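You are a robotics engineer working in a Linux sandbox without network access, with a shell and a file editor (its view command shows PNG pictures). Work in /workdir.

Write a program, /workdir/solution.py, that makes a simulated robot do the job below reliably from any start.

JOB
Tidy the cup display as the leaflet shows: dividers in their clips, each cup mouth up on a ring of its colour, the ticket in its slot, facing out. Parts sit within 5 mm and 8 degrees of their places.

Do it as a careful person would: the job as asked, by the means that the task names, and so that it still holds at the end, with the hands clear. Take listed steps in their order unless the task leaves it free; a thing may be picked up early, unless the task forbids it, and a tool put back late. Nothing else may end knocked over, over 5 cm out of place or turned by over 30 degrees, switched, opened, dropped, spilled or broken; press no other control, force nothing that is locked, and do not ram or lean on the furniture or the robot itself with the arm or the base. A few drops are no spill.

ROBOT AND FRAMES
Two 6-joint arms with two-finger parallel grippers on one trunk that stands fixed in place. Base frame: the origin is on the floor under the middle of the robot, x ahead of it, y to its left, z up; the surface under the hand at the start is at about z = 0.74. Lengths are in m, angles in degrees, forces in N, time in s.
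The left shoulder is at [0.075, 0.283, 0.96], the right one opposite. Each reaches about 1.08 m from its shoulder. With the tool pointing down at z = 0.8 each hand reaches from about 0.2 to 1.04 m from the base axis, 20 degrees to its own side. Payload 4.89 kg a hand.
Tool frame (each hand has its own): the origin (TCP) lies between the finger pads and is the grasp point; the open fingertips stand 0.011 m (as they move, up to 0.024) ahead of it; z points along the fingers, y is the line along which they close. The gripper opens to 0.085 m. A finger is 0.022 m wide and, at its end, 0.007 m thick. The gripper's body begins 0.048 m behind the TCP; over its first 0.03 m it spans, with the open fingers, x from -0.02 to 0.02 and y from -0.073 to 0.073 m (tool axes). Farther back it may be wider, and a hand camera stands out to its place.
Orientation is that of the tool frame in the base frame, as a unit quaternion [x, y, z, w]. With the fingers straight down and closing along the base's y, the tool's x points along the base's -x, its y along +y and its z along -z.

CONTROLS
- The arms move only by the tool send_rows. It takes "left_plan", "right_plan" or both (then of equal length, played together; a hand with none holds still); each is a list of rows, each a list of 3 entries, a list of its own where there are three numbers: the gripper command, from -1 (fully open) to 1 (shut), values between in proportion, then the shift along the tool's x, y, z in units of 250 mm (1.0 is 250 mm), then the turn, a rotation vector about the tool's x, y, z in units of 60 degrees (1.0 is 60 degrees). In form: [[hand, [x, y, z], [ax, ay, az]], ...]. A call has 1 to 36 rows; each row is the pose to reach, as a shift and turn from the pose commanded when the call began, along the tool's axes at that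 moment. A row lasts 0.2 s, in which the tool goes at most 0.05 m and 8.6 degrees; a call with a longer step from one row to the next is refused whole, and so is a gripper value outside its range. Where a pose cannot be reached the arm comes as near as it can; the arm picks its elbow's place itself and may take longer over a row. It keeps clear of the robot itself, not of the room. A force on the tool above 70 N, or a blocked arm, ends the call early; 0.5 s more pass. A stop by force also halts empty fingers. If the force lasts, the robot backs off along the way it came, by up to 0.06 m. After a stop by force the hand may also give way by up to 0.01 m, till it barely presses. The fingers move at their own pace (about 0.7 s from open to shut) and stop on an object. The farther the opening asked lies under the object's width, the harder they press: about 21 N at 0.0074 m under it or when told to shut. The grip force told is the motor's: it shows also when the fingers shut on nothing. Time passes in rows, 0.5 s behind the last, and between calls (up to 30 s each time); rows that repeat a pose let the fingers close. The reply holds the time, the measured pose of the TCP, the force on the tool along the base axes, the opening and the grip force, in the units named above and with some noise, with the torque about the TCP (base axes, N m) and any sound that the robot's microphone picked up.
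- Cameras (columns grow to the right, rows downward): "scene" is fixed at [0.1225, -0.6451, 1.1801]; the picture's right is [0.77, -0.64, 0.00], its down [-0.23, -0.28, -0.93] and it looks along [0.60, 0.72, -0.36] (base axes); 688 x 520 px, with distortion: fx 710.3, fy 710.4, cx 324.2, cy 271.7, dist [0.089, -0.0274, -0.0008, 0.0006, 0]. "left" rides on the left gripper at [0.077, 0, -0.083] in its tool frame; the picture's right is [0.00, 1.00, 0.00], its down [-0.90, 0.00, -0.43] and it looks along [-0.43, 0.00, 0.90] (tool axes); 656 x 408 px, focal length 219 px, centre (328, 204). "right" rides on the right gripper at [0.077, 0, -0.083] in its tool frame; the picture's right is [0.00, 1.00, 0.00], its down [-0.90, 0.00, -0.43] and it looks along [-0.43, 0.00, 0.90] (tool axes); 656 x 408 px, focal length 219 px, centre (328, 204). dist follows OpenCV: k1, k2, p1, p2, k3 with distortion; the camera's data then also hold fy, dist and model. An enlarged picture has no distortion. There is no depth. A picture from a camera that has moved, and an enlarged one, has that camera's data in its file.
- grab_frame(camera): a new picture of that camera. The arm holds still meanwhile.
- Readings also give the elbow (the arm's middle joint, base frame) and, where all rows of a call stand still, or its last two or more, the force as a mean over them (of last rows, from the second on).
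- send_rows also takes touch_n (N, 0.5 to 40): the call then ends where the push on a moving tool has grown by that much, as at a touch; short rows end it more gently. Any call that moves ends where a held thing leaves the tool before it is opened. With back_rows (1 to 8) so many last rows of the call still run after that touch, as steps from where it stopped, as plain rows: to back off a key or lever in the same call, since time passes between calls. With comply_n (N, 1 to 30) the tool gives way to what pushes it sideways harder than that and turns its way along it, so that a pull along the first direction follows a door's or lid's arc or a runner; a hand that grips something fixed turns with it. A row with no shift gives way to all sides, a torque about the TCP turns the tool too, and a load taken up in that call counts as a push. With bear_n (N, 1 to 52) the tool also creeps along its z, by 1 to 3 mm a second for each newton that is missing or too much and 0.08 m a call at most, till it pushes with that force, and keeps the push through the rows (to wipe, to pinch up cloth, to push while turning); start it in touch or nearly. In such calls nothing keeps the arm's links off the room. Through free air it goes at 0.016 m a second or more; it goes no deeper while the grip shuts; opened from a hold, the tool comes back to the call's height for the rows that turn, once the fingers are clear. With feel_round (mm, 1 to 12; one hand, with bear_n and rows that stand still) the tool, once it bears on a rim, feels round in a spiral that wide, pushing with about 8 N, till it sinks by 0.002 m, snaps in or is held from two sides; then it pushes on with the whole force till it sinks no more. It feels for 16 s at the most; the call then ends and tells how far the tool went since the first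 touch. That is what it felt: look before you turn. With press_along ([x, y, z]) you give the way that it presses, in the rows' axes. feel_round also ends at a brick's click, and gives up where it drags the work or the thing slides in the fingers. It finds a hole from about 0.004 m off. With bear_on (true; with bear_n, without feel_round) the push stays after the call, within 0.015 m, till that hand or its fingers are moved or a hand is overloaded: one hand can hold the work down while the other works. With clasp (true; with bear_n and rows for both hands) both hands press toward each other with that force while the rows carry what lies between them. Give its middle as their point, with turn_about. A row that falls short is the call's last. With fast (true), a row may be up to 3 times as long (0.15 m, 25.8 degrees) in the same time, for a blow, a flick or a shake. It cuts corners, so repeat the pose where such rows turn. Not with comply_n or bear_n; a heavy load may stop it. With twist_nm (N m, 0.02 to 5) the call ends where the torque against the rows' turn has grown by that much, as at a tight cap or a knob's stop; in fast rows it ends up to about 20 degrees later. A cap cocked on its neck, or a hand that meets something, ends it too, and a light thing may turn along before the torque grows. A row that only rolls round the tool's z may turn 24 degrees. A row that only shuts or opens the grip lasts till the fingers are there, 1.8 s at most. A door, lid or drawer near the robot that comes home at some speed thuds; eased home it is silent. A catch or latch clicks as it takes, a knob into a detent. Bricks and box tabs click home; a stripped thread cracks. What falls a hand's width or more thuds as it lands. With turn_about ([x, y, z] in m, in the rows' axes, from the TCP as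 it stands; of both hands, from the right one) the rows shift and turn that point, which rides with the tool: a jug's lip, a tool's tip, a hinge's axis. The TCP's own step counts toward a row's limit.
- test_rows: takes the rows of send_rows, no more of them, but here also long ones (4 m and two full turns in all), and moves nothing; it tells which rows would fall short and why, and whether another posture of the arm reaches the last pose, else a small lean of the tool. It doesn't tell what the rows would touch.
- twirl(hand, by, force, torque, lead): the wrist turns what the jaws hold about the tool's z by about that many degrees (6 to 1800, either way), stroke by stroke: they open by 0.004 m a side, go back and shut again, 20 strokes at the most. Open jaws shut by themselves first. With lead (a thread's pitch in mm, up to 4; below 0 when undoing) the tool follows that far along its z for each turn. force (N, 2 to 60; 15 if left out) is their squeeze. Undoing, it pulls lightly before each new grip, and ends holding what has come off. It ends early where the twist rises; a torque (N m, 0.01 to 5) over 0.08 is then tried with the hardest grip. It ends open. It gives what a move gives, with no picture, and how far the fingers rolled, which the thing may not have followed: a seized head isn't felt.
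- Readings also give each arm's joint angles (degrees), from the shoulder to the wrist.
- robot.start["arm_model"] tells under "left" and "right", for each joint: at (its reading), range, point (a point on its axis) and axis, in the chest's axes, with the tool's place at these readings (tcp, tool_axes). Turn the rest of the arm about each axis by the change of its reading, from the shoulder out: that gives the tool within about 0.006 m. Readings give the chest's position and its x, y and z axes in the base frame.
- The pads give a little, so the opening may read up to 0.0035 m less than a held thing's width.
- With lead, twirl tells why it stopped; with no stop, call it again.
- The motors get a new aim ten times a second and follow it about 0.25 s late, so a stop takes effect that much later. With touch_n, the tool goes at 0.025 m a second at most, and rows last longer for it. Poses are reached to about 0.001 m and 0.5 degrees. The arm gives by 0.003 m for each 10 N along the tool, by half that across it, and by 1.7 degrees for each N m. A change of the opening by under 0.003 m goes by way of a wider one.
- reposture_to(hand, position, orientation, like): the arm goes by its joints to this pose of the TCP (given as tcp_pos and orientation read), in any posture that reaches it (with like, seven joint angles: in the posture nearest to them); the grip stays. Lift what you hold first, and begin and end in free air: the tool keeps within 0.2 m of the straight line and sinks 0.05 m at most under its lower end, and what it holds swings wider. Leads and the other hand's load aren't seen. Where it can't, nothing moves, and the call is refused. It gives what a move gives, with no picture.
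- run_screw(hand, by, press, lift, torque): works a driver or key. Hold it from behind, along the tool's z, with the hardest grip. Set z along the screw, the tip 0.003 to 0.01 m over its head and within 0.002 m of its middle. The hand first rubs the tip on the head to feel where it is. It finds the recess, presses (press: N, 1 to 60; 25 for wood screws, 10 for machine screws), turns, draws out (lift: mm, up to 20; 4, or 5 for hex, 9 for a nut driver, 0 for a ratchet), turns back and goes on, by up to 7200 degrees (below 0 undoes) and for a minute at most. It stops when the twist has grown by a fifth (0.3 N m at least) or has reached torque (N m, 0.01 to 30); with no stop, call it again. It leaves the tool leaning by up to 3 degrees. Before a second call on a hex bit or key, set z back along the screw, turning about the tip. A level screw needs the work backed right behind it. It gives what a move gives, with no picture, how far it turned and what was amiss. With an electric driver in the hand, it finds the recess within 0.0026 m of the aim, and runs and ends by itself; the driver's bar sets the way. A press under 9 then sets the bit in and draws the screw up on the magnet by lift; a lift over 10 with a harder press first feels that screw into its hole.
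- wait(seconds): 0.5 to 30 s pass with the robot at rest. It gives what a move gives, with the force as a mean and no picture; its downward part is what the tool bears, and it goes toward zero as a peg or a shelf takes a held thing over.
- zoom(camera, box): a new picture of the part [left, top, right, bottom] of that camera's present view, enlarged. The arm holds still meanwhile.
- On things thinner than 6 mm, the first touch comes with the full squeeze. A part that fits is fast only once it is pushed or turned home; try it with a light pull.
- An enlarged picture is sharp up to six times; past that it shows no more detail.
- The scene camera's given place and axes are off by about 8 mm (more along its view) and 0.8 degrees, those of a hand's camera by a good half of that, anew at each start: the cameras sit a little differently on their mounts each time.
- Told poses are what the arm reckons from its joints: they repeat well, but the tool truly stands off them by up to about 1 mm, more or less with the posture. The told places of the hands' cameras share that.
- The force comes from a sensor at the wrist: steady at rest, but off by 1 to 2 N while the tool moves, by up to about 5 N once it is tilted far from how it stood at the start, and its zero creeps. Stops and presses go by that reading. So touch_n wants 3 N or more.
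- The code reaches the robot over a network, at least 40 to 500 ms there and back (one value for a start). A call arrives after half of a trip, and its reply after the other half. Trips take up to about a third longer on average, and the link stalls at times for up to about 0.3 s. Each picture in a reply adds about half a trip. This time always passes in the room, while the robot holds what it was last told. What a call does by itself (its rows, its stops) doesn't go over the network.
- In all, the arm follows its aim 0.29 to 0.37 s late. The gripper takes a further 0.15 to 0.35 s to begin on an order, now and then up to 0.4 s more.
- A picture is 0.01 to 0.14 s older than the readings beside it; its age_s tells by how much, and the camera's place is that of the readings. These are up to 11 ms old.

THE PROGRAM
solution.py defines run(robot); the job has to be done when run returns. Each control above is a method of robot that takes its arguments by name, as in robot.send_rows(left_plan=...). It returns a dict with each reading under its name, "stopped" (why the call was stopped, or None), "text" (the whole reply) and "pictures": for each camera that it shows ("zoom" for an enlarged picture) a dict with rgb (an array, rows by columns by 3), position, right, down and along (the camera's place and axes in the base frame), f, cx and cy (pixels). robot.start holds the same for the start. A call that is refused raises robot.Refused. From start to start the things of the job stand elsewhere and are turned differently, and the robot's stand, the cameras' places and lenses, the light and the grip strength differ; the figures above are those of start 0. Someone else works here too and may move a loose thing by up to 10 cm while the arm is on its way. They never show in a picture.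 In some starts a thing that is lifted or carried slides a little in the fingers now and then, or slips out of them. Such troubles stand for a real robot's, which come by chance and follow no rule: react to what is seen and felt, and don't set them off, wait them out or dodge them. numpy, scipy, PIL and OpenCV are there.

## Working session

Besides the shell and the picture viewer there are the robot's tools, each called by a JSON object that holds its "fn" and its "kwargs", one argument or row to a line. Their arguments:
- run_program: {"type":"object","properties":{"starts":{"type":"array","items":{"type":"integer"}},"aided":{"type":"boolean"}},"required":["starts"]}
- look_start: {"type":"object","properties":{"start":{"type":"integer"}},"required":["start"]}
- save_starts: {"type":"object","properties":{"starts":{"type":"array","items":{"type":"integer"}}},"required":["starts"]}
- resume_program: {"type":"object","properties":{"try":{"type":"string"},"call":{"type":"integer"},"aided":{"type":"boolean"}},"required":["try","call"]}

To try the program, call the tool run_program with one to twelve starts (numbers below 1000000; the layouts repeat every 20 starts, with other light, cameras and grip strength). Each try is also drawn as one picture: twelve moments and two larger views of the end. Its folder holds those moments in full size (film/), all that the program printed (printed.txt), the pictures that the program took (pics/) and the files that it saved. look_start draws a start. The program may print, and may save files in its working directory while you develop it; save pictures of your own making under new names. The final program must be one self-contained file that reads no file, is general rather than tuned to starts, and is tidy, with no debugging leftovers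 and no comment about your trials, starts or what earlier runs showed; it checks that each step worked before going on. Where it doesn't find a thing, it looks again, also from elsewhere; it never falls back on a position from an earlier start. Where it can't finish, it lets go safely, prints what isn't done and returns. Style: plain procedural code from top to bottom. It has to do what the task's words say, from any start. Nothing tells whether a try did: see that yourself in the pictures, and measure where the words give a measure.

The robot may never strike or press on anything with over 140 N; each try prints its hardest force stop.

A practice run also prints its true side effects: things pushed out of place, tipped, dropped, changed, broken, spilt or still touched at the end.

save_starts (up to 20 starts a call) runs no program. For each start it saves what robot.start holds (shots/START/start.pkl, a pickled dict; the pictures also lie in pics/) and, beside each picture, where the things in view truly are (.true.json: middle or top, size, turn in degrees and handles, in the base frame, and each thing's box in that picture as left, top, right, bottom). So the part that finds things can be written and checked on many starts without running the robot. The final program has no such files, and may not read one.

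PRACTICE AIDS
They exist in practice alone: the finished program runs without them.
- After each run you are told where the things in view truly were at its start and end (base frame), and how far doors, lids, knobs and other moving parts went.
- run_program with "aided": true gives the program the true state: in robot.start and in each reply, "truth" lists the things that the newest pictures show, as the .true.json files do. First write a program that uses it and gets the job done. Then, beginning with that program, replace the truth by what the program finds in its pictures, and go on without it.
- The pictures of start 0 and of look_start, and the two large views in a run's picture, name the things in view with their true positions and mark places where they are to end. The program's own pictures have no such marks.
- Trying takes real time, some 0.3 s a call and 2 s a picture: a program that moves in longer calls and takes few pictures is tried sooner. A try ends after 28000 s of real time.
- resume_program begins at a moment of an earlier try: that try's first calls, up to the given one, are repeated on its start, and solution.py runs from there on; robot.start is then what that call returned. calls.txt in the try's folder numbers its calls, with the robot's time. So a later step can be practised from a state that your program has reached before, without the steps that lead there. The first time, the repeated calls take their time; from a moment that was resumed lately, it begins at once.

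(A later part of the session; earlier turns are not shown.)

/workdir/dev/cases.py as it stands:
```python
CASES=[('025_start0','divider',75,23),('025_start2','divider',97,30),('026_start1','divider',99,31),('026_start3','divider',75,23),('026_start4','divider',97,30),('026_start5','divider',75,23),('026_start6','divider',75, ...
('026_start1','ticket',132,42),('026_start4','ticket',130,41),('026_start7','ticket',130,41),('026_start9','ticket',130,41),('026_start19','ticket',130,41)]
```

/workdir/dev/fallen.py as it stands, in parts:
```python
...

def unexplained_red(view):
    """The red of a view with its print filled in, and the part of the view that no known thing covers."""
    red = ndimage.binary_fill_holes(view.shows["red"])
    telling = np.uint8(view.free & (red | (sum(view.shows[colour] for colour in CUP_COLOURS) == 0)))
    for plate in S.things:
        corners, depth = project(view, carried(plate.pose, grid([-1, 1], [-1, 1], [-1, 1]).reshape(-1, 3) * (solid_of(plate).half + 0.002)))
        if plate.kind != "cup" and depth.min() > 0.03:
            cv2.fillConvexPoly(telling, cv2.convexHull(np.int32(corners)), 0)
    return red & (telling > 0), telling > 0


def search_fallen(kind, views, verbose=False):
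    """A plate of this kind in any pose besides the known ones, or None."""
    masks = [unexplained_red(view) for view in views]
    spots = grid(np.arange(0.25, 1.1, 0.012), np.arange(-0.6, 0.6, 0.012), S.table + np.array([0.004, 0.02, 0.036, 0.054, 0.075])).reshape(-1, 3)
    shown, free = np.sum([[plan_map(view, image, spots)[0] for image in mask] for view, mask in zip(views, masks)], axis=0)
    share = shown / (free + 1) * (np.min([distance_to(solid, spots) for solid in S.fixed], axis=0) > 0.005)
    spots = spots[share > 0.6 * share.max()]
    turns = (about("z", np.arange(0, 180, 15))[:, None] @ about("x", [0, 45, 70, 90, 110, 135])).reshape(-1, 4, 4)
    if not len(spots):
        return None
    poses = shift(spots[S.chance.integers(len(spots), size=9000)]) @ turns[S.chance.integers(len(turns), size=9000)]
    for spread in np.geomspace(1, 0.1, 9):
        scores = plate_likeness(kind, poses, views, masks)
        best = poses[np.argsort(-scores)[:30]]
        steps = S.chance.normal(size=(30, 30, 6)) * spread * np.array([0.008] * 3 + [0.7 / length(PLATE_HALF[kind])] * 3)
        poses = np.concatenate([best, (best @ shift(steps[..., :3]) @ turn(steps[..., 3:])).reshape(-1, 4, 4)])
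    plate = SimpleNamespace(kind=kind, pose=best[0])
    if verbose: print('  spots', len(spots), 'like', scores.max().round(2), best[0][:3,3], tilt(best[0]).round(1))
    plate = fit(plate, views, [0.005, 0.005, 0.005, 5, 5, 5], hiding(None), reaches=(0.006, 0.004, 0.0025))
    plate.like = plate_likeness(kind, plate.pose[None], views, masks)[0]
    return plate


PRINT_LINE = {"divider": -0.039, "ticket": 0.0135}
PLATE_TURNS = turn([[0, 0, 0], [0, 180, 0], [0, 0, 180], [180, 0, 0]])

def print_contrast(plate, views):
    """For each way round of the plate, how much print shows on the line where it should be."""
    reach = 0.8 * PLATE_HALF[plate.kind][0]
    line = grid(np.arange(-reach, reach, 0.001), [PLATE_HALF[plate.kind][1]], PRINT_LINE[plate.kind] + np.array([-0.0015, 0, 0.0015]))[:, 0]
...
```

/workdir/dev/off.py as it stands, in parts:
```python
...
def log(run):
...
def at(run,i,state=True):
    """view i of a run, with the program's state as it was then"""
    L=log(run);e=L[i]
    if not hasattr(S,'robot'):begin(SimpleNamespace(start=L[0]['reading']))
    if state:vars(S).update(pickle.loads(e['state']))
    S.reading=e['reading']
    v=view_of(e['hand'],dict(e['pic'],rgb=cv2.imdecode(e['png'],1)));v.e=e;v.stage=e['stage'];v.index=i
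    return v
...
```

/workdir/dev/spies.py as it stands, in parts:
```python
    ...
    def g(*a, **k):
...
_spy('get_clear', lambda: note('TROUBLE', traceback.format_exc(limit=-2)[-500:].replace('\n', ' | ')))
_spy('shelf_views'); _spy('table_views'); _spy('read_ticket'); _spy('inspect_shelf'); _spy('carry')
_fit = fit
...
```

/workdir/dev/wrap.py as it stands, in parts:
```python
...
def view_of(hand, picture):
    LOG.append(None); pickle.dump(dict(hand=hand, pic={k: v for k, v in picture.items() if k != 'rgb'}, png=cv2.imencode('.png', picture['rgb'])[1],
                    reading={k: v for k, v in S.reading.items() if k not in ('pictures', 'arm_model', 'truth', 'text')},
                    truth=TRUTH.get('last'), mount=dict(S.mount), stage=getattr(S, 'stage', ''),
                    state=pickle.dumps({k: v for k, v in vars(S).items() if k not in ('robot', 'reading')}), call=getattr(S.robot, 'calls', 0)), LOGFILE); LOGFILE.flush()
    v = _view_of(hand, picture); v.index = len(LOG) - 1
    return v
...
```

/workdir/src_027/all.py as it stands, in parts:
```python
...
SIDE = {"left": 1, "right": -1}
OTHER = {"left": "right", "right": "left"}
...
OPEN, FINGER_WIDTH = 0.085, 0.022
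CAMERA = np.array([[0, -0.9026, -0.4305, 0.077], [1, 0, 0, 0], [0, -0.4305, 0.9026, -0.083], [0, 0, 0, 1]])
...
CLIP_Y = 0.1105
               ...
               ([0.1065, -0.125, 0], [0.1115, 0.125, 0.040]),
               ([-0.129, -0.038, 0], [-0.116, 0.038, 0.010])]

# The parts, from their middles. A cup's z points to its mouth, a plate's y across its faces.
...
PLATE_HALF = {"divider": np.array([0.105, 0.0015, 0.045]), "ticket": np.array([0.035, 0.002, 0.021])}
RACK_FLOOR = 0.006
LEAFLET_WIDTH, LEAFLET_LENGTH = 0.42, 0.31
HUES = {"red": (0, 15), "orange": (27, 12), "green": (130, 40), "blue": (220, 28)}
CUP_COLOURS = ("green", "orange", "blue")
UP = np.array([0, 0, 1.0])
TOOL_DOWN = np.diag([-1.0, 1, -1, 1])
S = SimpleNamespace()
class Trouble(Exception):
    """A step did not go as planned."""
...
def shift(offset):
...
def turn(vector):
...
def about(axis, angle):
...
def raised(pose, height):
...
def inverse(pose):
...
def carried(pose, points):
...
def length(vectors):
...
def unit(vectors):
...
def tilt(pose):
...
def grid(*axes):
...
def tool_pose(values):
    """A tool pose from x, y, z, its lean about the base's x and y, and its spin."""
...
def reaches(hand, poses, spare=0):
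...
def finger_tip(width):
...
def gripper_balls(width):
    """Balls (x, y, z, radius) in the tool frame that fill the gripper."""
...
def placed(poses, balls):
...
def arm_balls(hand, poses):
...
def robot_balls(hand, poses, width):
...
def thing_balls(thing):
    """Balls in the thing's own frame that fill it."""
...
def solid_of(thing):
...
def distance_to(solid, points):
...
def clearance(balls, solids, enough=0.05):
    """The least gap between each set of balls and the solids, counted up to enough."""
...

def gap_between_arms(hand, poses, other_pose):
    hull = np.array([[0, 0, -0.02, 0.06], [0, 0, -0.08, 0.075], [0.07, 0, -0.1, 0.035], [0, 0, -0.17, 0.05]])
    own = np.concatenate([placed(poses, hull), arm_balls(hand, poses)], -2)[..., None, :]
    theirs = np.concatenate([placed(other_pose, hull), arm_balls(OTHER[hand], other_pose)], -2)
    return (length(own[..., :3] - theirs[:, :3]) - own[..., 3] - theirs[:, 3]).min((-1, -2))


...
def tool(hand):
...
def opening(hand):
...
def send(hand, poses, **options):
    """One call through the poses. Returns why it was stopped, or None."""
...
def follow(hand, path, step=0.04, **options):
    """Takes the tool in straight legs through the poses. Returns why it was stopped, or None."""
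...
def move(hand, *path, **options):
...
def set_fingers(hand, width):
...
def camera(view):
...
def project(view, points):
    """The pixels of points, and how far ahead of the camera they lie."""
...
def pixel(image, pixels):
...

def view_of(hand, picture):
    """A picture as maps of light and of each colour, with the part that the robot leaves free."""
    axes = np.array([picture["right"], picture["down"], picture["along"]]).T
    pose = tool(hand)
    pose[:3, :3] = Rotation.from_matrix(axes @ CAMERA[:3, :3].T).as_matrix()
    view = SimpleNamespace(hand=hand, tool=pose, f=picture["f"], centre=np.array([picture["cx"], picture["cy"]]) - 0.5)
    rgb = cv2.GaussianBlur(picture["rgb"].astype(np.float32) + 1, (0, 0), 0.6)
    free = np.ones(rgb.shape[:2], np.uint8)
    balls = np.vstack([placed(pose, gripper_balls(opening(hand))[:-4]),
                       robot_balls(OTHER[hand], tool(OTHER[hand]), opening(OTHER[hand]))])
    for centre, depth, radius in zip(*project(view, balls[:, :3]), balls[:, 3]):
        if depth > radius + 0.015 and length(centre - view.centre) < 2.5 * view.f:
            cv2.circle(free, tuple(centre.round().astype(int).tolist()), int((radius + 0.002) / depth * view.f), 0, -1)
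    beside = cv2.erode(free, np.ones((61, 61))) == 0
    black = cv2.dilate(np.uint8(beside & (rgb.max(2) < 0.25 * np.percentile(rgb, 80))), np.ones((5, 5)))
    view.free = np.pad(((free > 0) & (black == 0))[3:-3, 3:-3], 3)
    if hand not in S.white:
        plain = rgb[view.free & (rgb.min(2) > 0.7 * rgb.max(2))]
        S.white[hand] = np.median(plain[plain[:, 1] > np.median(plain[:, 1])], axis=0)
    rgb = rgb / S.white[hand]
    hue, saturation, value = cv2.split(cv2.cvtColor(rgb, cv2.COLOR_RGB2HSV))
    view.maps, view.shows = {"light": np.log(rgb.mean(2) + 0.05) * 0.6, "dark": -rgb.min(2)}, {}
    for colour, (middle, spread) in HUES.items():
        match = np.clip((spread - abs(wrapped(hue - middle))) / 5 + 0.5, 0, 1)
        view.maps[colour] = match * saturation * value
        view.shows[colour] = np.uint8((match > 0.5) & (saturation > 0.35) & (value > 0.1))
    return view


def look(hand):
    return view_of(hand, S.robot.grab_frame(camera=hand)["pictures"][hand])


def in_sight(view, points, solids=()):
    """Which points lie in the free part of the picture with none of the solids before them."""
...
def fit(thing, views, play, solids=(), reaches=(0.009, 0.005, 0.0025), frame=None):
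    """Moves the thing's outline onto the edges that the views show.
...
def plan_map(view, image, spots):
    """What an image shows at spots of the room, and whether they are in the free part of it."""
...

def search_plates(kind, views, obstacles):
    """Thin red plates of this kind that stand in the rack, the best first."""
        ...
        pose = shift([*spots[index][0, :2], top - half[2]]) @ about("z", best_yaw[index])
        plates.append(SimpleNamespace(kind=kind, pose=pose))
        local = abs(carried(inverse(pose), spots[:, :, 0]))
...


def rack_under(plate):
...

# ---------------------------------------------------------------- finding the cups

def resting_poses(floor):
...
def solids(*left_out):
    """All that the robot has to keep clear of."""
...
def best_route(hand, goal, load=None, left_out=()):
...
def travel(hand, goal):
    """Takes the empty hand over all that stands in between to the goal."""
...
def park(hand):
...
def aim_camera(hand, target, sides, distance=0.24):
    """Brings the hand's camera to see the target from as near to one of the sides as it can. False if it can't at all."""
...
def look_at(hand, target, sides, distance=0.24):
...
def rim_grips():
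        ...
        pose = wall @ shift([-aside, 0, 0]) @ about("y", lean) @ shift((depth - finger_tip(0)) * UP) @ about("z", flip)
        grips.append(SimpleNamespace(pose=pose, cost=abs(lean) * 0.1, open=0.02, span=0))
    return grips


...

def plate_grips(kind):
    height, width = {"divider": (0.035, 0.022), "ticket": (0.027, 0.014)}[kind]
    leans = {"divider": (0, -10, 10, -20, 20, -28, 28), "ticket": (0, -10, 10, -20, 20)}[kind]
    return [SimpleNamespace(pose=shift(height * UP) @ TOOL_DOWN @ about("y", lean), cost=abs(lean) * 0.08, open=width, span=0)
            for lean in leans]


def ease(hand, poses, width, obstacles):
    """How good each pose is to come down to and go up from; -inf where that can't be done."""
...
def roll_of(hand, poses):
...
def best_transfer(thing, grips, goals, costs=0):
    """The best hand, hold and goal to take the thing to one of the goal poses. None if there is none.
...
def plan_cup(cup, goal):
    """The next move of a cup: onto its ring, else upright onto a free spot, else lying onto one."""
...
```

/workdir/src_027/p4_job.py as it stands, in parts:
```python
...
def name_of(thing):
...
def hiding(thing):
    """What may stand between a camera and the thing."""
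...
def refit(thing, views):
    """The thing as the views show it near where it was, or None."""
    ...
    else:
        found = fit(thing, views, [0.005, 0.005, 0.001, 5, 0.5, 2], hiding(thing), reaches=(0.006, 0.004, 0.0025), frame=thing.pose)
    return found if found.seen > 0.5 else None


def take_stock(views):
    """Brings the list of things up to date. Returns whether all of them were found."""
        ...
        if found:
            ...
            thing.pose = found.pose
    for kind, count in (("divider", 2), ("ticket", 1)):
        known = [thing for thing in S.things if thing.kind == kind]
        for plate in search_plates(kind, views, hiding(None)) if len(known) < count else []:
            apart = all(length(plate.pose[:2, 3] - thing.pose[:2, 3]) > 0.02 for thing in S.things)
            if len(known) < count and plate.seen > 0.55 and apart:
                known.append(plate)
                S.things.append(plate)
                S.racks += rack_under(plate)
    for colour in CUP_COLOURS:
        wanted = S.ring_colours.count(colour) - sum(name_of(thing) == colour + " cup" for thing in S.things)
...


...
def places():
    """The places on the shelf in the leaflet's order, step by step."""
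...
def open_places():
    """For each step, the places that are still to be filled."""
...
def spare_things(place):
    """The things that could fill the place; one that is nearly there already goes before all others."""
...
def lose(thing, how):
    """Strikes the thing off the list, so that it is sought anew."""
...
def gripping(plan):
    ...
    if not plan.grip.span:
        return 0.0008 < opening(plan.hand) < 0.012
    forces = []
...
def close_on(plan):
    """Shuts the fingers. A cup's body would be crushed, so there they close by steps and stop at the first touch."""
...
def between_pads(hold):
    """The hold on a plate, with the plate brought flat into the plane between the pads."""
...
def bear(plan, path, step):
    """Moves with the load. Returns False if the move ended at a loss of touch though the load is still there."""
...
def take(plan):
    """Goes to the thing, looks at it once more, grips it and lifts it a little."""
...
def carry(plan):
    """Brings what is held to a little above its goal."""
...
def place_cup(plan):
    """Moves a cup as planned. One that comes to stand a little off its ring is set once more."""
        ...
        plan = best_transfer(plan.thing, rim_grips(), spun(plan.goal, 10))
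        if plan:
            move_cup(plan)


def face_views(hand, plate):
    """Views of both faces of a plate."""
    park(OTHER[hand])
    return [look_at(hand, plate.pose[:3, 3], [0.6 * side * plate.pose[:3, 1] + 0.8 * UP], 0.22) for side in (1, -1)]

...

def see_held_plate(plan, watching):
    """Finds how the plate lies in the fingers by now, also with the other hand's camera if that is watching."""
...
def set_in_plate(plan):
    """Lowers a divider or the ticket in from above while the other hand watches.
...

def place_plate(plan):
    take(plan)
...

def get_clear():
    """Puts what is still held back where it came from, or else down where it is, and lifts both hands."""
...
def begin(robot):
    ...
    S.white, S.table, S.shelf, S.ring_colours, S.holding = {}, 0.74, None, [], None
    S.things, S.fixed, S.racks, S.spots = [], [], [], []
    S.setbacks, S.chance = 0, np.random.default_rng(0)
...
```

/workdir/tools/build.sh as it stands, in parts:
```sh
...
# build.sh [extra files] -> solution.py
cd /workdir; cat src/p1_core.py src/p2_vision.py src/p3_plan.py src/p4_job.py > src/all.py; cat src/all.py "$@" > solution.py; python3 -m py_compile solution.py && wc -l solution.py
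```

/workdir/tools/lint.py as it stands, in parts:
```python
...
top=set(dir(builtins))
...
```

```bash
cd /workdir; python3 - <<'E'
def sub(path, old, new, count=1):
    s=open(path).read(); assert s.count(old)>=1, (path, old); open(path,'w').write(s.replace(old,new,count))
P1,P2,P3,P4=['src/p1_core.py','src/p2_vision.py','src/p3_plan.py','src/p4_job.py']
sub(P1,'''               ([-0.129, -0.038, 0], [-0.116, 0.038, 0.010])]
''','''               ([-0.129, -0.038, 0], [-0.116, 0.038, 0.010]),
               *(([x, y - 0.006, 0], [x + 0.013, y + 0.006, z]) for x, z in ((-0.107, 0.016), (0.0935, 0.03)) for y in (CLIP_Y, -CLIP_Y))]
''')
sub(P1,'''RACK_FLOOR = 0.006
''','''PLATE_COUNT = {"divider": 2, "ticket": 1}
PRINT_LINE = {"divider": (-0.039, 0.010), "ticket": (0.0135, 0.022)}
RACK_FLOOR = 0.006
''')
sub(P1,'''def gap_between_arms(hand, poses, other_pose):
    hull = np.array([[0, 0, -0.02, 0.06], [0, 0, -0.08, 0.075], [0.07, 0, -0.1, 0.035], [0, 0, -0.17, 0.05]])
    own = np.concatenate([placed(poses, hull), arm_balls(hand, poses)], -2)[..., None, :]
    theirs = np.concatenate([placed(other_pose, hull), arm_balls(OTHER[hand], other_pose)], -2)
    return (length(own[..., :3] - theirs[:, :3]) - own[..., 3] - theirs[:, 3]).min((-1, -2))
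''','''def gap_between(balls, others):
    balls, others = balls[..., None, :], others[..., None, :, :]
    return (length(balls[..., :3] - others[..., :3]) - balls[..., 3] - others[..., 3]).min((-1, -2))


def gap_between_arms(hand, poses, other_poses):
    hull = np.array([[0, 0, -0.02, 0.06], [0, 0, -0.08, 0.075], [0.07, 0, -0.1, 0.035], [0, 0, -0.17, 0.05]])
    return gap_between(*(np.concatenate([placed(at, hull), arm_balls(arm, at)], -2) for arm, at in ((hand, poses), (OTHER[hand], other_poses))))
''')
sub(P2,'''def view_of(hand, picture):
    """A picture as maps of light and of each colour, with the part that the robot leaves free."""''',
'''def view_of(hand, picture, within=np.inf):
    """A picture as maps of light and of each colour, with the part that the robot leaves free up to that depth."""''')
sub(P2,"if depth > radius + 0.015 and length","if radius + 0.015 < depth < within and length")
sub(P2,'''def look(hand):
    return view_of(hand, S.robot.grab_frame(camera=hand)["pictures"][hand])
''','''def look(hand, target=None):
    """A new view. Given a target, the parts of the robot behind it don't count as in the way."""
    within = np.inf if target is None else (inverse(tool(hand) @ CAMERA) @ target.pose)[2, 3] - 0.005
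    return view_of(hand, S.robot.grab_frame(camera=hand)["pictures"][hand], within)
''')
sub(P2,'''def search_plates(kind, views, obstacles):''','''def search_rack(kind, views, obstacles):''')
sub(P2,"plates.append(SimpleNamespace(kind=kind, pose=pose))",'plates.append(SimpleNamespace(kind=kind, pose=pose, read=kind == "divider"))')
sub(P2,'''# ---------------------------------------------------------------- finding the cups
''','''def unexplained_red(view):
    """The red of a view with the print filled in, and the part of the view that no cup or known plate covers."""
    red = ndimage.binary_fill_holes(view.shows["red"])
    telling = np.uint8(view.free & (red | (sum(view.shows[colour] for colour in CUP_COLOURS) == 0)))
    for plate in S.things:
        corners, depth = project(view, carried(plate.pose, grid([-1, 1], [-1, 1], [-1, 1]).reshape(-1, 3) * (solid_of(plate).half + 0.002)))
        if plate.kind != "cup" and depth.min() > 0.03:
            cv2.fillConvexPoly(telling, cv2.convexHull(np.int32(corners)), 0)
    return red & (telling > 0), telling > 0


def plate_likeness(kind, poses, views, masks):
    """How well plates at the poses explain the red: 1 if it is all over their faces and nowhere round them."""
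    face = grid(np.linspace(-1, 1, 7), [0], np.linspace(-1, 1, 4)).reshape(-1, 3)
    border = face[abs(face).max(1) > 0.99]
    points = carried(poses, np.vstack([face * (PLATE_HALF[kind] - 0.004), border * (PLATE_HALF[kind] + 0.006)]))
    sums = np.zeros((2, 2, len(poses)))
    for view, (red, telling) in zip(views, masks):
        rays, pixels = camera(view)[:3, 3] - poses[:, :3, 3], project(view, points)[0]
        weights = pixel(telling, pixels) * (abs((unit(rays) * poses[:, :3, 1]).sum(1)) * (0.3 / length(rays)) ** 2)[:, None]
        shown = pixel(red, pixels) * weights
        for part, columns in enumerate((slice(len(face)), slice(len(face), None))):
            sums[part] += shown[:, columns].sum(1), weights[:, columns].sum(1)
    return sums[0, 0] / (sums[0, 1] + 3) - (sums[1, 0] + 1) / (sums[1, 1] + 3)


def search_fallen(kind, views, obstacles):
    """A plate of this kind in any pose besides the known ones, or None."""
    masks = [unexplained_red(view) for view in views]
    spots = grid(np.arange(0.25, 1.1, 0.012), np.arange(-0.6, 0.6, 0.012), S.table + np.arange(0.004, 0.1, 0.017)).reshape(-1, 3)
    shown, free = np.sum([[plan_map(view, image, spots)[0] for image in mask] for view, mask in zip(views, masks)], axis=0)
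    share = shown / (free + 1) * (np.min([distance_to(solid, spots) for solid in S.fixed], axis=0) > 0.005)
    turns = (about("z", np.arange(0, 180, 15))[:, None] @ about("x", [0, 45, 70, 90, 110, 135])).reshape(-1, 4, 4)
    poses = shift(S.chance.choice(spots[share >= 0.6 * share.max()], 9000)) @ S.chance.choice(turns, 9000)
    for spread in np.geomspace(1, 0.1, 9):
        scores = plate_likeness(kind, poses, views, masks)
        best = poses[np.argsort(-scores)[:30]]
        steps = S.chance.normal(size=(30, 30, 6)) * spread * np.repeat([0.008, 0.7 / length(PLATE_HALF[kind])], 3)
        poses = np.concatenate([best, (best @ shift(steps[..., :3]) @ turn(steps[..., 3:])).reshape(-1, 4, 4)])
    plate = fit_plate(SimpleNamespace(kind=kind, pose=best[0], read=False), views, obstacles)
    return plate if scores.max() > 0.45 and plate.seen > 0.6 else None


def fit_plate(plate, views, obstacles, play=(0.005, 0.005, 0.005, 5, 5, 5)):
    return fit(plate, views, play, obstacles, reaches=(0.006, 0.004, 0.0025), frame=plate.pose)


def read_print(plate, views, obstacles):
    """Turns the plate's frame so that z points to its top and y out of a printed face, if the views show that.

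    A divider has a border along its foot, the ticket a line of letters under its top.
    """
    (x, y, _), (height, clear) = PLATE_HALF[plate.kind], PRINT_LINE[plate.kind]
    poses = plate.pose @ turn([[0, 0, 0], [0, 180, 0], [0, 0, 180], [180, 0, 0]])
    points = carried(poses[:, None], grid(np.arange(-0.8 * x, 0.8 * x, 0.001), [y], height + np.array([-0.0015, 0, 0.0015]))[:, 0])
    sums = np.zeros((2, len(poses)))
    for view in views:
        rays, shade = camera(view)[:3, 3] - poses[:, :3, 3], plan_map(view, view.maps["light"], points)[0]
        sharpness = np.maximum((unit(rays) * poses[:, :3, 1]).sum(1), 0) * (0.22 / length(rays)) ** 2
        weights = in_sight(view, points, obstacles) * sharpness[:, None, None] ** 2
        marks = np.minimum(abs(shade - ndimage.median_filter(shade, (1, 13, 1))), 0.06)
        sums += (marks * weights).mean((1, 2)), weights.mean((1, 2))
    contrast = sums[0] / (sums[1] + 0.02)
    best = contrast.argmax()
    if contrast[best] > max(clear, 2 * contrast[best ^ 1]):
        plate.pose, plate.read = poses[best], True


# ---------------------------------------------------------------- finding the cups
''')
# grips get the opening that they shut to
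sub(P3,"open=0.02, span=0))","open=0.02, shut=0, span=0))")
sub(P3,'''def plate_grips(kind):
    height, width = {"divider": (0.035, 0.022), "ticket": (0.027, 0.014)}[kind]
    leans = {"divider": (0, -10, 10, -20, 20, -28, 28), "ticket": (0, -10, 10, -20, 20)}[kind]
    return [SimpleNamespace(pose=shift(height * UP) @ TOOL_DOWN @ about("y", lean), cost=abs(lean) * 0.08, open=width, span=0)
            for lean in leans]
''','''def plate_grips(kind, shares=(0,)):
    """Ways to pinch a plate's top edge, at these shares of the way from its middle to its ends."""
    height, width = {"divider": (0.035, 0.022), "ticket": (0.027, 0.014)}[kind]
    leans = {"divider": (0, -10, 10, -20, 20, -28, 28), "ticket": (0, -10, 10, -20, 20)}[kind]
    return [SimpleNamespace(pose=shift([share * PLATE_HALF[kind][0], 0, height]) @ TOOL_DOWN @ about("y", lean),
                            cost=abs(lean) * 0.08 + 5 * abs(share), open=width, shut=0, span=0)
            for share, lean in product(shares, leans)]
''')
open(P3,'a').write('''

# ---------------------------------------------------------------- choosing how to pick up a fallen plate

def edge_spots(plate, shares):
    """Frames along a plate's edges, z pointing inward and y out of its upper face, each with the way to the far edge."""
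    x, _, z = PLATE_HALF[plate.kind]
    upper = about("z", 0 if plate.pose[2, 1] > 0 else 180)
    return [(upper @ about("y", angle) @ shift([share * (reach - 0.013), 0, half]) @ TOOL_DOWN, 2 * half)
            for angle, half, reach in ((0, z, x), (90, x, z), (180, z, x), (270, x, z)) for share in shares]


def edge_grip(plate, spot, across, slant, width, fingers, cost):
    """The tool at a slant to the plate, its lower pad just short of the edge. The far edge is the hinge for lifting."""
    lower = shift([0, -PLATE_HALF[plate.kind][1], 0])
    fingers = fingers @ shift(-finger_tip(width) * UP)
    return SimpleNamespace(pose=spot @ lower @ about("x", slant) @ shift([0, width / 2 - 0.0025, 0]) @ fingers, hold=spot @ fingers,
                           hinge=spot @ lower @ shift(across * UP), slant=slant, cost=cost, open=width, shut=0, span=0)


def scoop_grips(plate):
    """Ways to pinch an edge that has room for a finger under it."""
    grips = []
    for slant, depth, skew in product((0, 20, 35, 50), (0.018, 0.011), (0, -25, 25)):
        sunk = (depth + FINGER_WIDTH / 2 * np.sin(np.radians(abs(skew)))) * np.sin(np.radians(slant))
        width = 0.0025 + (0.008 + sunk) / np.cos(np.radians(slant))
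        cost = 0.03 * slant + 0.02 * abs(skew) - 150 * depth
        grips += [edge_grip(plate, spot, across, slant, width, about("y", skew) @ shift(depth * UP) @ about("z", flip), cost + 6 * length(spot[:3, 3]))
                  for (spot, across), flip in product(edge_spots(plate, (0, -0.5, 0.5, -1, 1)), (0, 180))]
    return grips


def prop_grips(plate):
    """Ways to tip up a divider that lies flat: one fingertip presses on it and draws its edge against the other pad."""
    return [edge_grip(plate, spot, across, 88.5, 0.08, shift(-0.0011 * UP) @ about("z", flip), 20 * abs(spot[0, 3]))
            for (spot, across), flip in product(edge_spots(plate, (0, -0.3, 0.3, -0.6, 0.6)), (0, 180)) if across < 0.1]


def clamp_grips(plate):
    """Ways to hold the lying ticket by two opposite edges that leave room for the other hand at its top."""
    grips = []
    for (spot, across), lean, depth in product(edge_spots(plate, (-1, 0, 1)), (0, -20, 20), (0.0014, 0.006)):
        if (across > 0.05) == (abs(spot[0, 3] * spot[2, 3]) < 1e-6):
            ahead = finger_tip(across) + FINGER_WIDTH / 2 * np.tan(np.radians(abs(lean)))
            pose = spot @ shift([0, -depth, across / 2]) @ about("x", 90) @ about("y", lean) @ shift(-ahead * UP)
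            grips.append(SimpleNamespace(pose=pose, hold=pose, hinge=spot, slant=0, cost=0.05 * abs(lean) - 150 * depth - 40 * across,
                                         open=across + 0.009, shut=across - 0.009, span=0))
    return grips


def swung(grip, angles):
    """How a plate moves, in its own frame, as the gripped edge goes up by the angles."""
    return grip.hinge @ about("x", angles) @ inverse(grip.hinge)


def rated(plate, grips, hand, least=0.0015):
    """The grips that the hand can come to along its fingers' line, as plans, the best first."""
    plans, obstacles = [], solids(plate)
    for width in {grip.open for grip in grips}:
        alike = [grip for grip in grips if grip.open == width]
        poses = plate.pose @ np.array([grip.pose for grip in alike])
        ways = poses[:, None] @ shift(np.outer([0, -0.012, -0.03, -0.06], UP))
        ways = np.concatenate([ways, raised(ways[:, -1:], 0.04), raised(ways[:, :1], 0.2)], 1)
        good = np.flatnonzero(reaches(hand, ways, 4).all(1))
        gaps = clearance(robot_balls(hand, ways[good], width), obstacles, 0.012).min(1)
        for index, gap in zip(good[gaps > least], gaps[gaps > least]):
            grip, pose = alike[index], poses[index]
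            score = np.log(gap - least + 0.001) - grip.cost - 0.004 * abs(roll_of(hand, pose)) - S.setbacks * S.chance.random()
            plans.append(SimpleNamespace(score=score, thing=plate, hand=hand, grip=grip, hold=grip.pose, goal=plate.pose, origin=None, final=False))
    return sorted(plans, key=lambda plan: -plan.score)


def plan_pickup(plate):
    """How one hand picks up the plate, and how the other props it up for that if it must. None if there is no way."""
    grips = scoop_grips(plate) + (clamp_grips(plate) if plate.kind == "ticket" else [])
    plans = [plan for hand in SIDE for plan in rated(plate, [grip for grip in grips if not grip.shut], hand, 0.002)[:1]
             + rated(plate, [grip for grip in grips if grip.shut], hand, 0)[:1]]
    pairs = [(plan.score, plan, None) for plan in plans]
    for hand in SIDE if plate.kind == "divider" and not plans else []:
        for prop in rated(plate, prop_grips(plate), hand, -0.0005)[:6]:
            pose = plate.pose @ swung(prop.grip, PROP_ANGLE)
            there = pose @ prop.hold
            if not reaches(hand, there, 4) or clearance(robot_balls(hand, there, prop.grip.open), solids(plate)) < 0.002:
                continue
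            flat, plate.pose = plate.pose, pose
            for plan in rated(plate, grips, OTHER[hand], 0.002)[:60]:
                pick = pose @ plan.hold
                apart = gap_between(robot_balls(plan.hand, pick, plan.grip.open), robot_balls(hand, there, prop.grip.open))
                if apart > 0.025 and gap_between_arms(plan.hand, pick @ shift(-0.06 * UP), there) > 0.02:
                    pairs.append((plan.score + prop.score, plan, prop))
                    break
            plate.pose = flat
    return max(pairs, key=lambda pair: pair[0])[1:] if pairs else None


def held_out(plan):
    """The poses in free air between the arms in which a hand can hold out its plate, and what each costs."""
    leans = np.arange(-90, 91, 22.5)
    values = grid([0.46, 0.58], [-0.12, 0, 0.12], [S.table + 0.3], leans, leans, np.arange(0, 360, 30)).reshape(-1, 6)
    tools = tool_pose(values) @ shift(-inverse(plan.hold)[:3, 3])
    tools = tools[reaches(plan.hand, tools, 12) & (tilt(tools @ TOOL_DOWN) < 95)]
    tools = tools[clearance(robot_balls(plan.hand, tools, plan.grip.open), solids(plan.thing)) > 0.04]
    rolls = abs(roll_of(plan.hand, tools) - roll_of(plan.hand, tool(plan.hand)))
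    return tools @ inverse(plan.hold), (tilt(tools @ TOOL_DOWN) / 60) ** 2 + 0.004 * rolls


def ease_of_hold(plan, goals):
    """Aims the plan at the goal that suits its hold best, and tells how well."""
    scores = ease(plan.hand, goals @ plan.hold, plan.grip.open, solids(plan.thing)) - 0.002 * abs(roll_of(plan.hand, goals @ plan.hold))
    plan.goal = goals[scores.argmax()]
    return scores.max()


def plan_handover(plan, goals):
    """How the other hand takes the held plate by its top, and poses for that, the best first. None if there is no way."""
    plate, giver, taker = plan.thing, plan.hand, OTHER[plan.hand]
    poses, costs = held_out(plan)
    fingers = placed(plan.hold, gripper_balls(plan.grip.open))
    options = []
    for grip, flip in product(plate_grips(plate.kind, (0, -0.4, 0.4)), (0, 180)):
        grip = SimpleNamespace(**vars(grip) | {"pose": grip.pose @ about("z", flip)})
        ways = grip.pose @ shift(np.outer([0, -0.04, -0.14], UP))
        if gap_between(placed(ways, gripper_balls(grip.open)), fingers).min() < 0.008:
            continue
        taking = SimpleNamespace(thing=plate, hand=taker, grip=grip, hold=grip.pose, origin=None, final=False)
        merit = max(ease_of_hold(taking, goals), -12) - grip.cost
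        good = np.flatnonzero(reaches(taker, poses[:, None] @ ways, 12).all(1))
        picks = poses[good] @ grip.pose
        scores = merit - costs[good] - (tilt(picks @ TOOL_DOWN) / 60) ** 2 - 0.004 * abs(roll_of(taker, picks))
        gives = poses[good] @ plan.hold
        apart = np.minimum(gap_between(arm_balls(taker, picks), arm_balls(giver, gives)) - 0.03,
                           np.minimum(gap_between_arms(taker, poses[good] @ ways[-1], gives), gap_between_arms(giver, gives @ shift(-0.14 * UP), picks)))
        options += [(scores[k], taking, poses[good[k]]) for k in np.argsort(-scores) if apart[k] > 0.025][:3]
    return [option[1:] for option in sorted(options, key=lambda option: -option[0])]
''')
sub(P1,'''PLATE_COUNT =''','''PROP_ANGLE = 30
PLATE_COUNT =''')

# ---- job
sub(P4,'''        found = fit(thing, views, [0.005, 0.005, 0.001, 5, 0.5, 2], hiding(thing), reaches=(0.006, 0.004, 0.0025), frame=thing.pose)
''','''        found = fit_plate(thing, views, hiding(thing), [0.005, 0.005, 0.001, 5, 0.5, 2])
''')
sub(P4,'''    for kind, count in (("divider", 2), ("ticket", 1)):
        known = [thing for thing in S.things if thing.kind == kind]
        for plate in search_plates(kind, views, hiding(None)) if len(known) < count else []:
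            apart = all(length(plate.pose[:2, 3] - thing.pose[:2, 3]) > 0.02 for thing in S.things)
            if len(known) < count and plate.seen > 0.55 and apart:
                known.append(plate)
                S.things.append(plate)
                S.racks += rack_under(plate)
''','''    for kind in PLATE_COUNT:
        add_plates(kind, views)
''')
sub(P4,'''def take_stock(views):''','''def add_plates(kind, views):
    """Seeks the plates that are missing: at first in the rack, later anywhere."""
    wanted = PLATE_COUNT[kind] - sum(thing.kind == kind for thing in S.things)
    if S.area:
        for _ in range(wanted):
            S.things += filter(None, [search_fallen(kind, views, hiding(None))])
        return
    for plate in search_rack(kind, views, hiding(None)) if wanted else []:
        if wanted and plate.seen > 0.55 and all(length(plate.pose[:2, 3] - thing.pose[:2, 3]) > 0.02 for thing in S.things):
            wanted -= 1
            S.things.append(plate)
            S.racks += rack_under(plate)


def take_stock(views):''')
sub(P4,"        return 0.0008 < opening(plan.hand) < 0.012","        return 0.0008 < opening(plan.hand) - plan.grip.shut < 0.012")
s=open(P4).read()
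a=s.index("def face_views(hand, plate):"); b=s.index("def see_held_plate(")
s=s[:a]+s[b:]
a=s.index("def place_plate(plan):"); b=s.index("def get_clear():")
s=s[:a]+'''# ---------------------------------------------------------------- picking up a fallen plate

def study(plate):
    """Looks at a plate from two sides, for how it lies and which way round it is."""
    hand = "left" if plate.pose[1, 3] > 0 else "right"
    park(OTHER[hand])
    across = max(plate.pose[:3, 1:3].T * [1, 1, 0], key=length)
    views = [look_at(hand, plate.pose[:3, 3], [0.6 * side * across + 0.8 * UP], 0.22) for side in (1, -1)]
    found = refit(plate, views) if tilt(plate.pose) < 3 else fit_plate(plate, views, hiding(plate))
    if not found or found.seen < 0.5:
        raise lose(plate, "is not where it was")
    plate.pose = found.pose
    read_print(plate, views, hiding(plate))


def reach_in(plan, back, held):
    """Looks at the plate from a little way back, then goes to it along the fingers' line. The other hand may hold it."""
    plate, hand = plan.thing, plan.hand
    S.width[hand] = plan.grip.open
    travel(hand, plate.pose @ plan.hold @ shift(-back * UP))
    views = [look(hand), look(OTHER[hand])] if held else [look(hand)]
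    found = fit_plate(plate, views, hiding(plate), [0.002, 0.002, 0.002, 3, 1, 1] if held else [0.003, 0, 0.003, 0, 2, 0])
    if found.seen < 0.45:
        raise Trouble(f"the {plate.kind} is not where it was")
    plate.pose = found.pose
    move(hand, plate.pose @ plan.hold @ shift(-0.025 * UP), step=0.02)
    follow(hand, [plate.pose @ plan.hold], touch_n=5)
    if length((inverse(plate.pose @ plan.hold) @ tool(hand))[:3, 3]) > 0.005:
        raise Trouble(f"the fingers don't get at the {plate.kind}")


def back_off(plan):
    set_fingers(plan.hand, plan.grip.open)
    move(plan.hand, tool(plan.hand) @ shift(-0.03 * UP), tool(plan.hand) @ shift(-0.14 * UP), step=0.015)
    park(plan.hand)


def prop_up(plan):
    plate, hand = plan.thing, plan.hand
    reach_in(plan, 0.06, False)
    send(hand, [tool(hand)] * 5, bear_n=10)
    set_fingers(hand, plan.grip.open - 0.012)
    swings = plate.pose @ swung(plan.grip, np.linspace(0, PROP_ANGLE, 13)[1:])
    if send(hand, swings @ inverse(plate.pose) @ tool(hand), bear_n=10):
        raise Trouble("the divider does not tip up")
    plate.pose = swings[-1]


def pick_up(plate):
    """Takes a plate in whatever way it lies, and lifts it clear. Returns the plan by which it is held."""
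    plan, prop = plan_pickup(plate) or (None, None)
    if not plan:
        raise Trouble(f"no way was found to pick up the {plate.kind}")
    hand, grip = plan.hand, plan.grip
    park(OTHER[hand])
    if prop:
        park(hand)
        prop_up(prop)
    reach_in(plan, 0.06, bool(prop))
    set_fingers(hand, grip.shut)
    if prop:
        back_off(prop)
    spot = inverse(plate.pose) @ tool(hand)[:, 3]
    arc = shift((plate.pose @ swung(grip, np.linspace(0, grip.slant, 8)[1:]) @ spot - tool(hand)[:, 3])[:, :3]) @ tool(hand)
    plan.hold, S.holding = grip.hold, plan
    for pose in [*arc, raised(arc[-1], 0.06)]:
        follow(hand, [pose], step=0.012)
    bear(plan, [tool(hand)], 0.012)
    return plan


def hold_out(plan, poses):
    """Carries the plate to the first of the poses that there is a way to, and tells which that was."""
    load = placed(inverse(plan.hold), thing_balls(plan.thing))
    for index, pose in enumerate(poses[:12]):
        if best_route(plan.hand, raised(pose @ plan.hold, 0.02), load, [plan.thing]) is not None:
            plan.goal = pose
            carry(plan)
            return index
    raise Trouble(f"the {plan.thing.kind} can't be held out")


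def study_held(plan):
    """Shows the plate to the other hand's camera, for how it is held and which way round it is."""
    plate, hand, helper = plan.thing, plan.hand, OTHER[plan.hand]
    for side in np.array([1, -1]) * (1 if plan.hold[1, 2] > -0.1 else -1):
        park(helper)
        poses, costs = held_out(plan)
        hold_out(plan, poses[np.argsort(costs - 8 * side * poses[:, :3, 1] @ [0, -SIDE[hand], 0.4])])
        if not aim_camera(helper, plate.pose[:3, 3], [side * plate.pose[:3, 1]], 0.22):
            continue
        views = [look(hand), look(helper, plate)]
        guesses = [SimpleNamespace(kind=plate.kind, pose=tool(hand) @ about("y", angle) @ inverse(plan.hold)) for angle in (0, -8, 8, -16, 16)]
        found = max((fit(guess, views, [0.004, 0.001, 0.006, 2, 5, 2], reaches=(0.014, 0.008, 0.004, 0.0025), frame=tool(hand))
                     for guess in guesses), key=lambda found: found.seen)
        if found.seen > 0.5:
            plate.pose = found.pose
            if not plate.read:
                read_print(plate, views, [])
            plan.hold = inverse(plate.pose) @ tool(hand)
            if plate.read:
                return park(helper)
    raise Trouble(f"the {plate.kind}'s print can't be made out")


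def hand_over(plan, goals):
    """Passes the plate to the other hand, which takes it by its top. Returns that hand's plan."""
    options = plan_handover(plan, goals)
    taking = options[hold_out(plan, [pose for _, pose in options])][0]
    reach_in(taking, 0.14, True)
    close_on(taking)
    taking.hold = between_pads(inverse(plan.thing.pose) @ tool(taking.hand))
    S.holding = taking
    back_off(plan)
    return taking


def recover(plate, goals):
    """Picks up a plate and passes it from hand to hand till it is held fit for one of the goals. Returns that plan."""
    plan = pick_up(plate)
    study_held(plan)
    for _ in range(3):
        by_top = tilt(plan.hold @ TOOL_DOWN) < 30 and abs(plan.hold[0, 3]) < 0.5 * PLATE_HALF[plate.kind][0] and not plan.grip.shut
        if by_top and ease_of_hold(plan, goals) > -np.inf:
            plan.final = True
            return plan
        plan = hand_over(plan, goals)
    raise Trouble(f"no hold on the {plate.kind} suits its place")


# ---------------------------------------------------------------- the job

def place_plate(plates, goal):
    """Puts one of the plates at the goal: the handiest of those that stand upright, else a fallen one."""
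    kind = plates[0].kind
    goals = goal @ about("z", [0] if kind == "ticket" else [0, 180])
    for plate in plates:
        if not plate.read or tilt(plate.pose) > 3:
            study(plate)
    fallen = [plate for plate in plates if not plate.read or tilt(plate.pose) > 12]
    plans = [] if fallen else [best_transfer(plate, plate_grips(kind), goals) for plate in plates]
    if any(plans):
        plan = max(filter(None, plans), key=lambda plan: plan.score)
        take(plan)
    else:
        plan = recover((fallen or plates)[0], goals)
    carry(plan)
    set_in_plate(plan)


def fill_one(step):
    """Makes the next move toward filling one of the step's places."""
    for place in step:
        goal, spare = S.shelf.pose @ place.spot, spare_things(place)
        if spare and place.kind != "cup":
            return place_plate(spare, goal)
        plans = [plan_cup(cup, goal) for cup in spare if cup.pose[2, 2] > 0.95]
        plans = plans if any(plans) else [plan_cup(cup, goal) for cup in spare]
        if any(plans):
            return place_cup(max(filter(None, plans), key=lambda plan: plan.score))
    raise Trouble(f"no way was found to bring a {name_of(step[0])} to its place")


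'''+s[b:]
s=s.replace('''        if plan:
            plan.goal, plan.final = plan.origin, False
            carry(plan)
            (set_down_cup if plan.thing.kind == "cup" else set_in_plate)(plan)
    except Trouble:
        if S.holding:
            follow(plan.hand, [raised(tool(plan.hand), -0.25)], touch_n=5)
''','''        if plan and plan.origin is not None:
            plan.goal, plan.final = plan.origin, False
            carry(plan)
            (set_down_cup if plan.thing.kind == "cup" else set_in_plate)(plan)
    except Trouble as trouble:
        print(f"It can't be put back: {trouble}.")
    if S.holding:
        follow(plan.hand, [raised(tool(plan.hand), S.table - tool(plan.hand)[2, 3])], touch_n=5)
        set_fingers(plan.hand, plan.grip.open)
''')
s=s.replace("S.things, S.fixed, S.racks, S.spots = [], [], [], []","S.things, S.fixed, S.racks, S.spots, S.area = [], [], [], [], []")
open(P4,'w').write(s)
E
sed -i 's/^def view_of(hand, picture):/def view_of(hand, picture, *within):/; s/v = _view_of(hand, picture);/v = _view_of(hand, picture, *within);/; s/stage=getattr(S, .stage., ..),/stage=getattr(S, "stage", ""), within=within,/' dev/wrap.py
sed -i "s/_spy('read_ticket')/_spy('study')/" dev/spies.py
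sed -i "s/v=view_of(e\['hand'\],dict(e\['pic'\],rgb=cv2.imdecode(e\['png'\],1)));v.e=e;v.stage=e\['stage'\];v.index=i/v=view_of(e['hand'],dict(e['pic'],rgb=cv2.imdecode(e['png'],1)),*e.get('within',()));v.e=e;v.stage=e['stage'];v.index=i/" dev/off.py
tools/build.sh; python3 tools/lint.py src/all.py | grep -v shadows
cat > dev/t14.py <<'E'
from off import *
from cases import CASES
import off
for run,kind,call,i in CASES:
    V=[at(run,k) for k in range(i,i+10)]
    for t in S.things:
        if t.kind!='cup': t.read=True
    t0=time.time(); ok=take_stock(V); t1=time.time()
    ps=[t for t in S.things if t.kind==kind and not t.read]
    if not ps: print(run,kind,'NOT FOUND'); continue
    p=ps[0]
    r=plan_pickup(p); t2=time.time()
    if not r: print(run,kind,ok,len(S.things),'no pickup','%.1f %.1f'%(t1-t0,t2-t1)); continue
    plan,prop=r; g=plan.grip
    print(run,kind,ok,len(S.things),plan.hand,'slant',g.slant,'open %.3f shut %.3f'%(g.open,g.shut),'at',(g.hold[:3,3]*1000).round(),'lean %.0f'%tilt(p.pose@g.pose@TOOL_DOWN),'score %.1f'%plan.score,'| prop' if prop else '',(prop.grip.hold[:3,3]*1000).round() if prop else '','%.1f %.1f'%(t1-t0,t2-t1))
    plan.hold=g.hold; S.holding=plan
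    place=[pl for st in open_places() for pl in st if pl.kind==kind][0]
    goals=S.shelf.pose@place.spot@about('z',[0] if kind=='ticket' else [0,180])
    for flip in (0,180):
        plan.hold=about('y',flip)@g.hold
        t0=time.time(); o=plan_handover(plan,goals)
        if not o: print('    no handover'); continue
        tk,pose=o[0]
        print('    ',len(o),'options; at',pose[:3,3],'giver lean %.0f roll %.0f taker lean %.0f roll %.0f'%(tilt(pose@plan.hold@TOOL_DOWN),roll_of(plan.hand,pose@plan.hold),tilt(pose@tk.hold@TOOL_DOWN),roll_of(tk.hand,pose@tk.hold)),'hold',(tk.hold[:3,3]*1000).round(),'%.0f'%tilt(tk.hold@TOOL_DOWN),'ease %.1f'%ease_of_hold(tk,goals),'%.1fs'%(time.time()-t0))
E
cd dev; python3 t14.py
```

```text
1823 solution.py
unused local shelf_outline {'eye', 'shelf'}
unused set()
025_start0 divider True 12 left slant 35 open 0.025 shut 0.000 at [-46.   0.  51.] lean 55 score -3.7   3.9 0.2
    no handover
     126 options; at [ 0.46 -0.12  1.04] giver lean 64 roll 12 taker lean 116 roll 8 hold [ 0.  0. 35.] 0 ease -0.1 0.5s
025_start2 divider True 12 no pickup 4.8 0.2
026_start1 divider True 12 right slant 0 open 0.011 shut 0.000 at [46.  0. 51.] lean 72 score -2.3 | prop [-28.   0.  59.] 4.9 0.7
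    no handover
     126 options; at [0.46 0.12 1.04] giver lean 64 roll -12 taker lean 116 roll -8 hold [ 0.  0. 35.] 0 ease -0.1 0.5s
026_start3 divider False 11 right slant 20 open 0.018 shut 0.000 at [  0.   0. -51.] lean 46 score -2.8   6.2 0.2
     126 options; at [0.46 0.12 1.04] giver lean 64 roll -13 taker lean 116 roll -8 hold [ 0.  0. 35.] 0 ease -0.0 0.4s
    no handover
026_start4 divider True 12 right slant 35 open 0.025 shut 0.000 at [-46.   0. -51.] lean 54 score -3.4   4.2 0.2
     126 options; at [0.58  0.12  1.039] giver lean 71 roll -18 taker lean 101 roll 23 hold [ 0.  0. 35.] 10 ease -0.1 0.4s
     3 options; at [0.46  0.12  1.039] giver lean 23 roll 58 taker lean 5 roll -74 hold [-42.   0.  35.] 28 ease -0.1 0.1s
026_start5 divider True 12 left slant 0 open 0.011 shut 0.000 at [92.  0. 51.] lean 83 score -2.5 | prop [28.  0. 59.] 4.2 0.7
     12 options; at [ 0.46 -0.12  1.04] giver lean 23 roll -62 taker lean 5 roll 70 hold [ 0.  0. 35.] 28 ease -0.1 0.2s
     126 options; at [0.46 0.   1.04] giver lean 64 roll -150 taker lean 116 roll -12 hold [ 0.  0. 35.] 0 ease -0.1 0.4s
026_start6 divider True 12 right slant 0 open 0.011 shut 0.000 at [ 0.  0. 51.] lean 4 score -2.2   3.4 0.2
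    no handover
     126 options; at [0.46 0.12 1.04] giver lean 64 roll -13 taker lean 116 roll -8 hold [ 0.  0. 35.] 0 ease -0.0 0.4s
026_start7 divider True 12 left slant 35 open 0.025 shut 0.000 at [111.   0. -32.] lean 54 score -3.6 | prop [  0.   0. -59.] 3.4 0.8
     126 options; at [ 0.58  -0.12   1.041] giver lean 50 roll -28 taker lean 40 roll -57 hold [ 0.  0. 35.] 0 ease -0.1 0.5s
     120 options; at [0.46  0.12  1.041] giver lean 50 roll 41 taker lean 40 roll 21 hold [ 0.  0. 35.] 0 ease -0.1 0.4s
026_start8 divider True 12 left slant 35 open 0.025 shut 0.000 at [  0.   0. -51.] lean 35 score -3.4   3.3 0.1
     126 options; at [ 0.46 -0.12  1.04] giver lean 64 roll -17 taker lean 116 roll 38 hold [ 0.  0. 35.] 0 ease -0.1 0.4s
    no handover
026_start9 divider True 12 left slant 35 open 0.025 shut 0.000 at [111.   0. -16.] lean 48 score -4.4   4.7 0.2
     126 options; at [0.46  0.12  1.041] giver lean 50 roll 38 taker lean 40 roll 21 hold [ 0.  0. 35.] 0 ease -0.0 0.5s
     126 options; at [ 0.58  -0.12   1.041] giver lean 50 roll -26 taker lean 40 roll -57 hold [ 0.  0. 35.] 0 ease -0.0 0.5s
026_start10 divider True 12 no pickup 4.7 0.2
026_start19 divider True 12 no pickup 3.4 0.2
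026_start1 ticket True 12 left slant 0 open 0.079 shut 0.061 at [-0. 13. -7.] lean 17 score -2.7   4.2 0.2
     90 options; at [0.58 0.   1.04] giver lean 50 roll -34 taker lean 60 roll 37 hold [ 0.  0. 27.] 0 ease -2.1 0.4s
     12 options; at [ 0.58 -0.12  1.04] giver lean 32 roll 53 taker lean 40 roll -58 hold [14.  0. 27.] 20 ease -2.8 0.1s
026_start4 ticket True 12 right slant 0 open 0.079 shut 0.061 at [-0. 10. -0.] lean 20 score -3.0   4.2 0.2
     78 options; at [0.46  0.    1.039] giver lean 50 roll 29 taker lean 40 roll -17 hold [ 0.  0. 27.] 0 ease -2.1 0.4s
     78 options; at [ 0.58  -0.12   1.039] giver lean 50 roll -48 taker lean 40 roll 63 hold [ 0.  0. 27.] 0 ease -2.1 0.4s
026_start7 ticket True 12 no pickup 4.2 0.1
026_start9 ticket True 12 no pickup 5.5 0.2
026_start19 ticket True 12 no pickup 4.0 0.2
```

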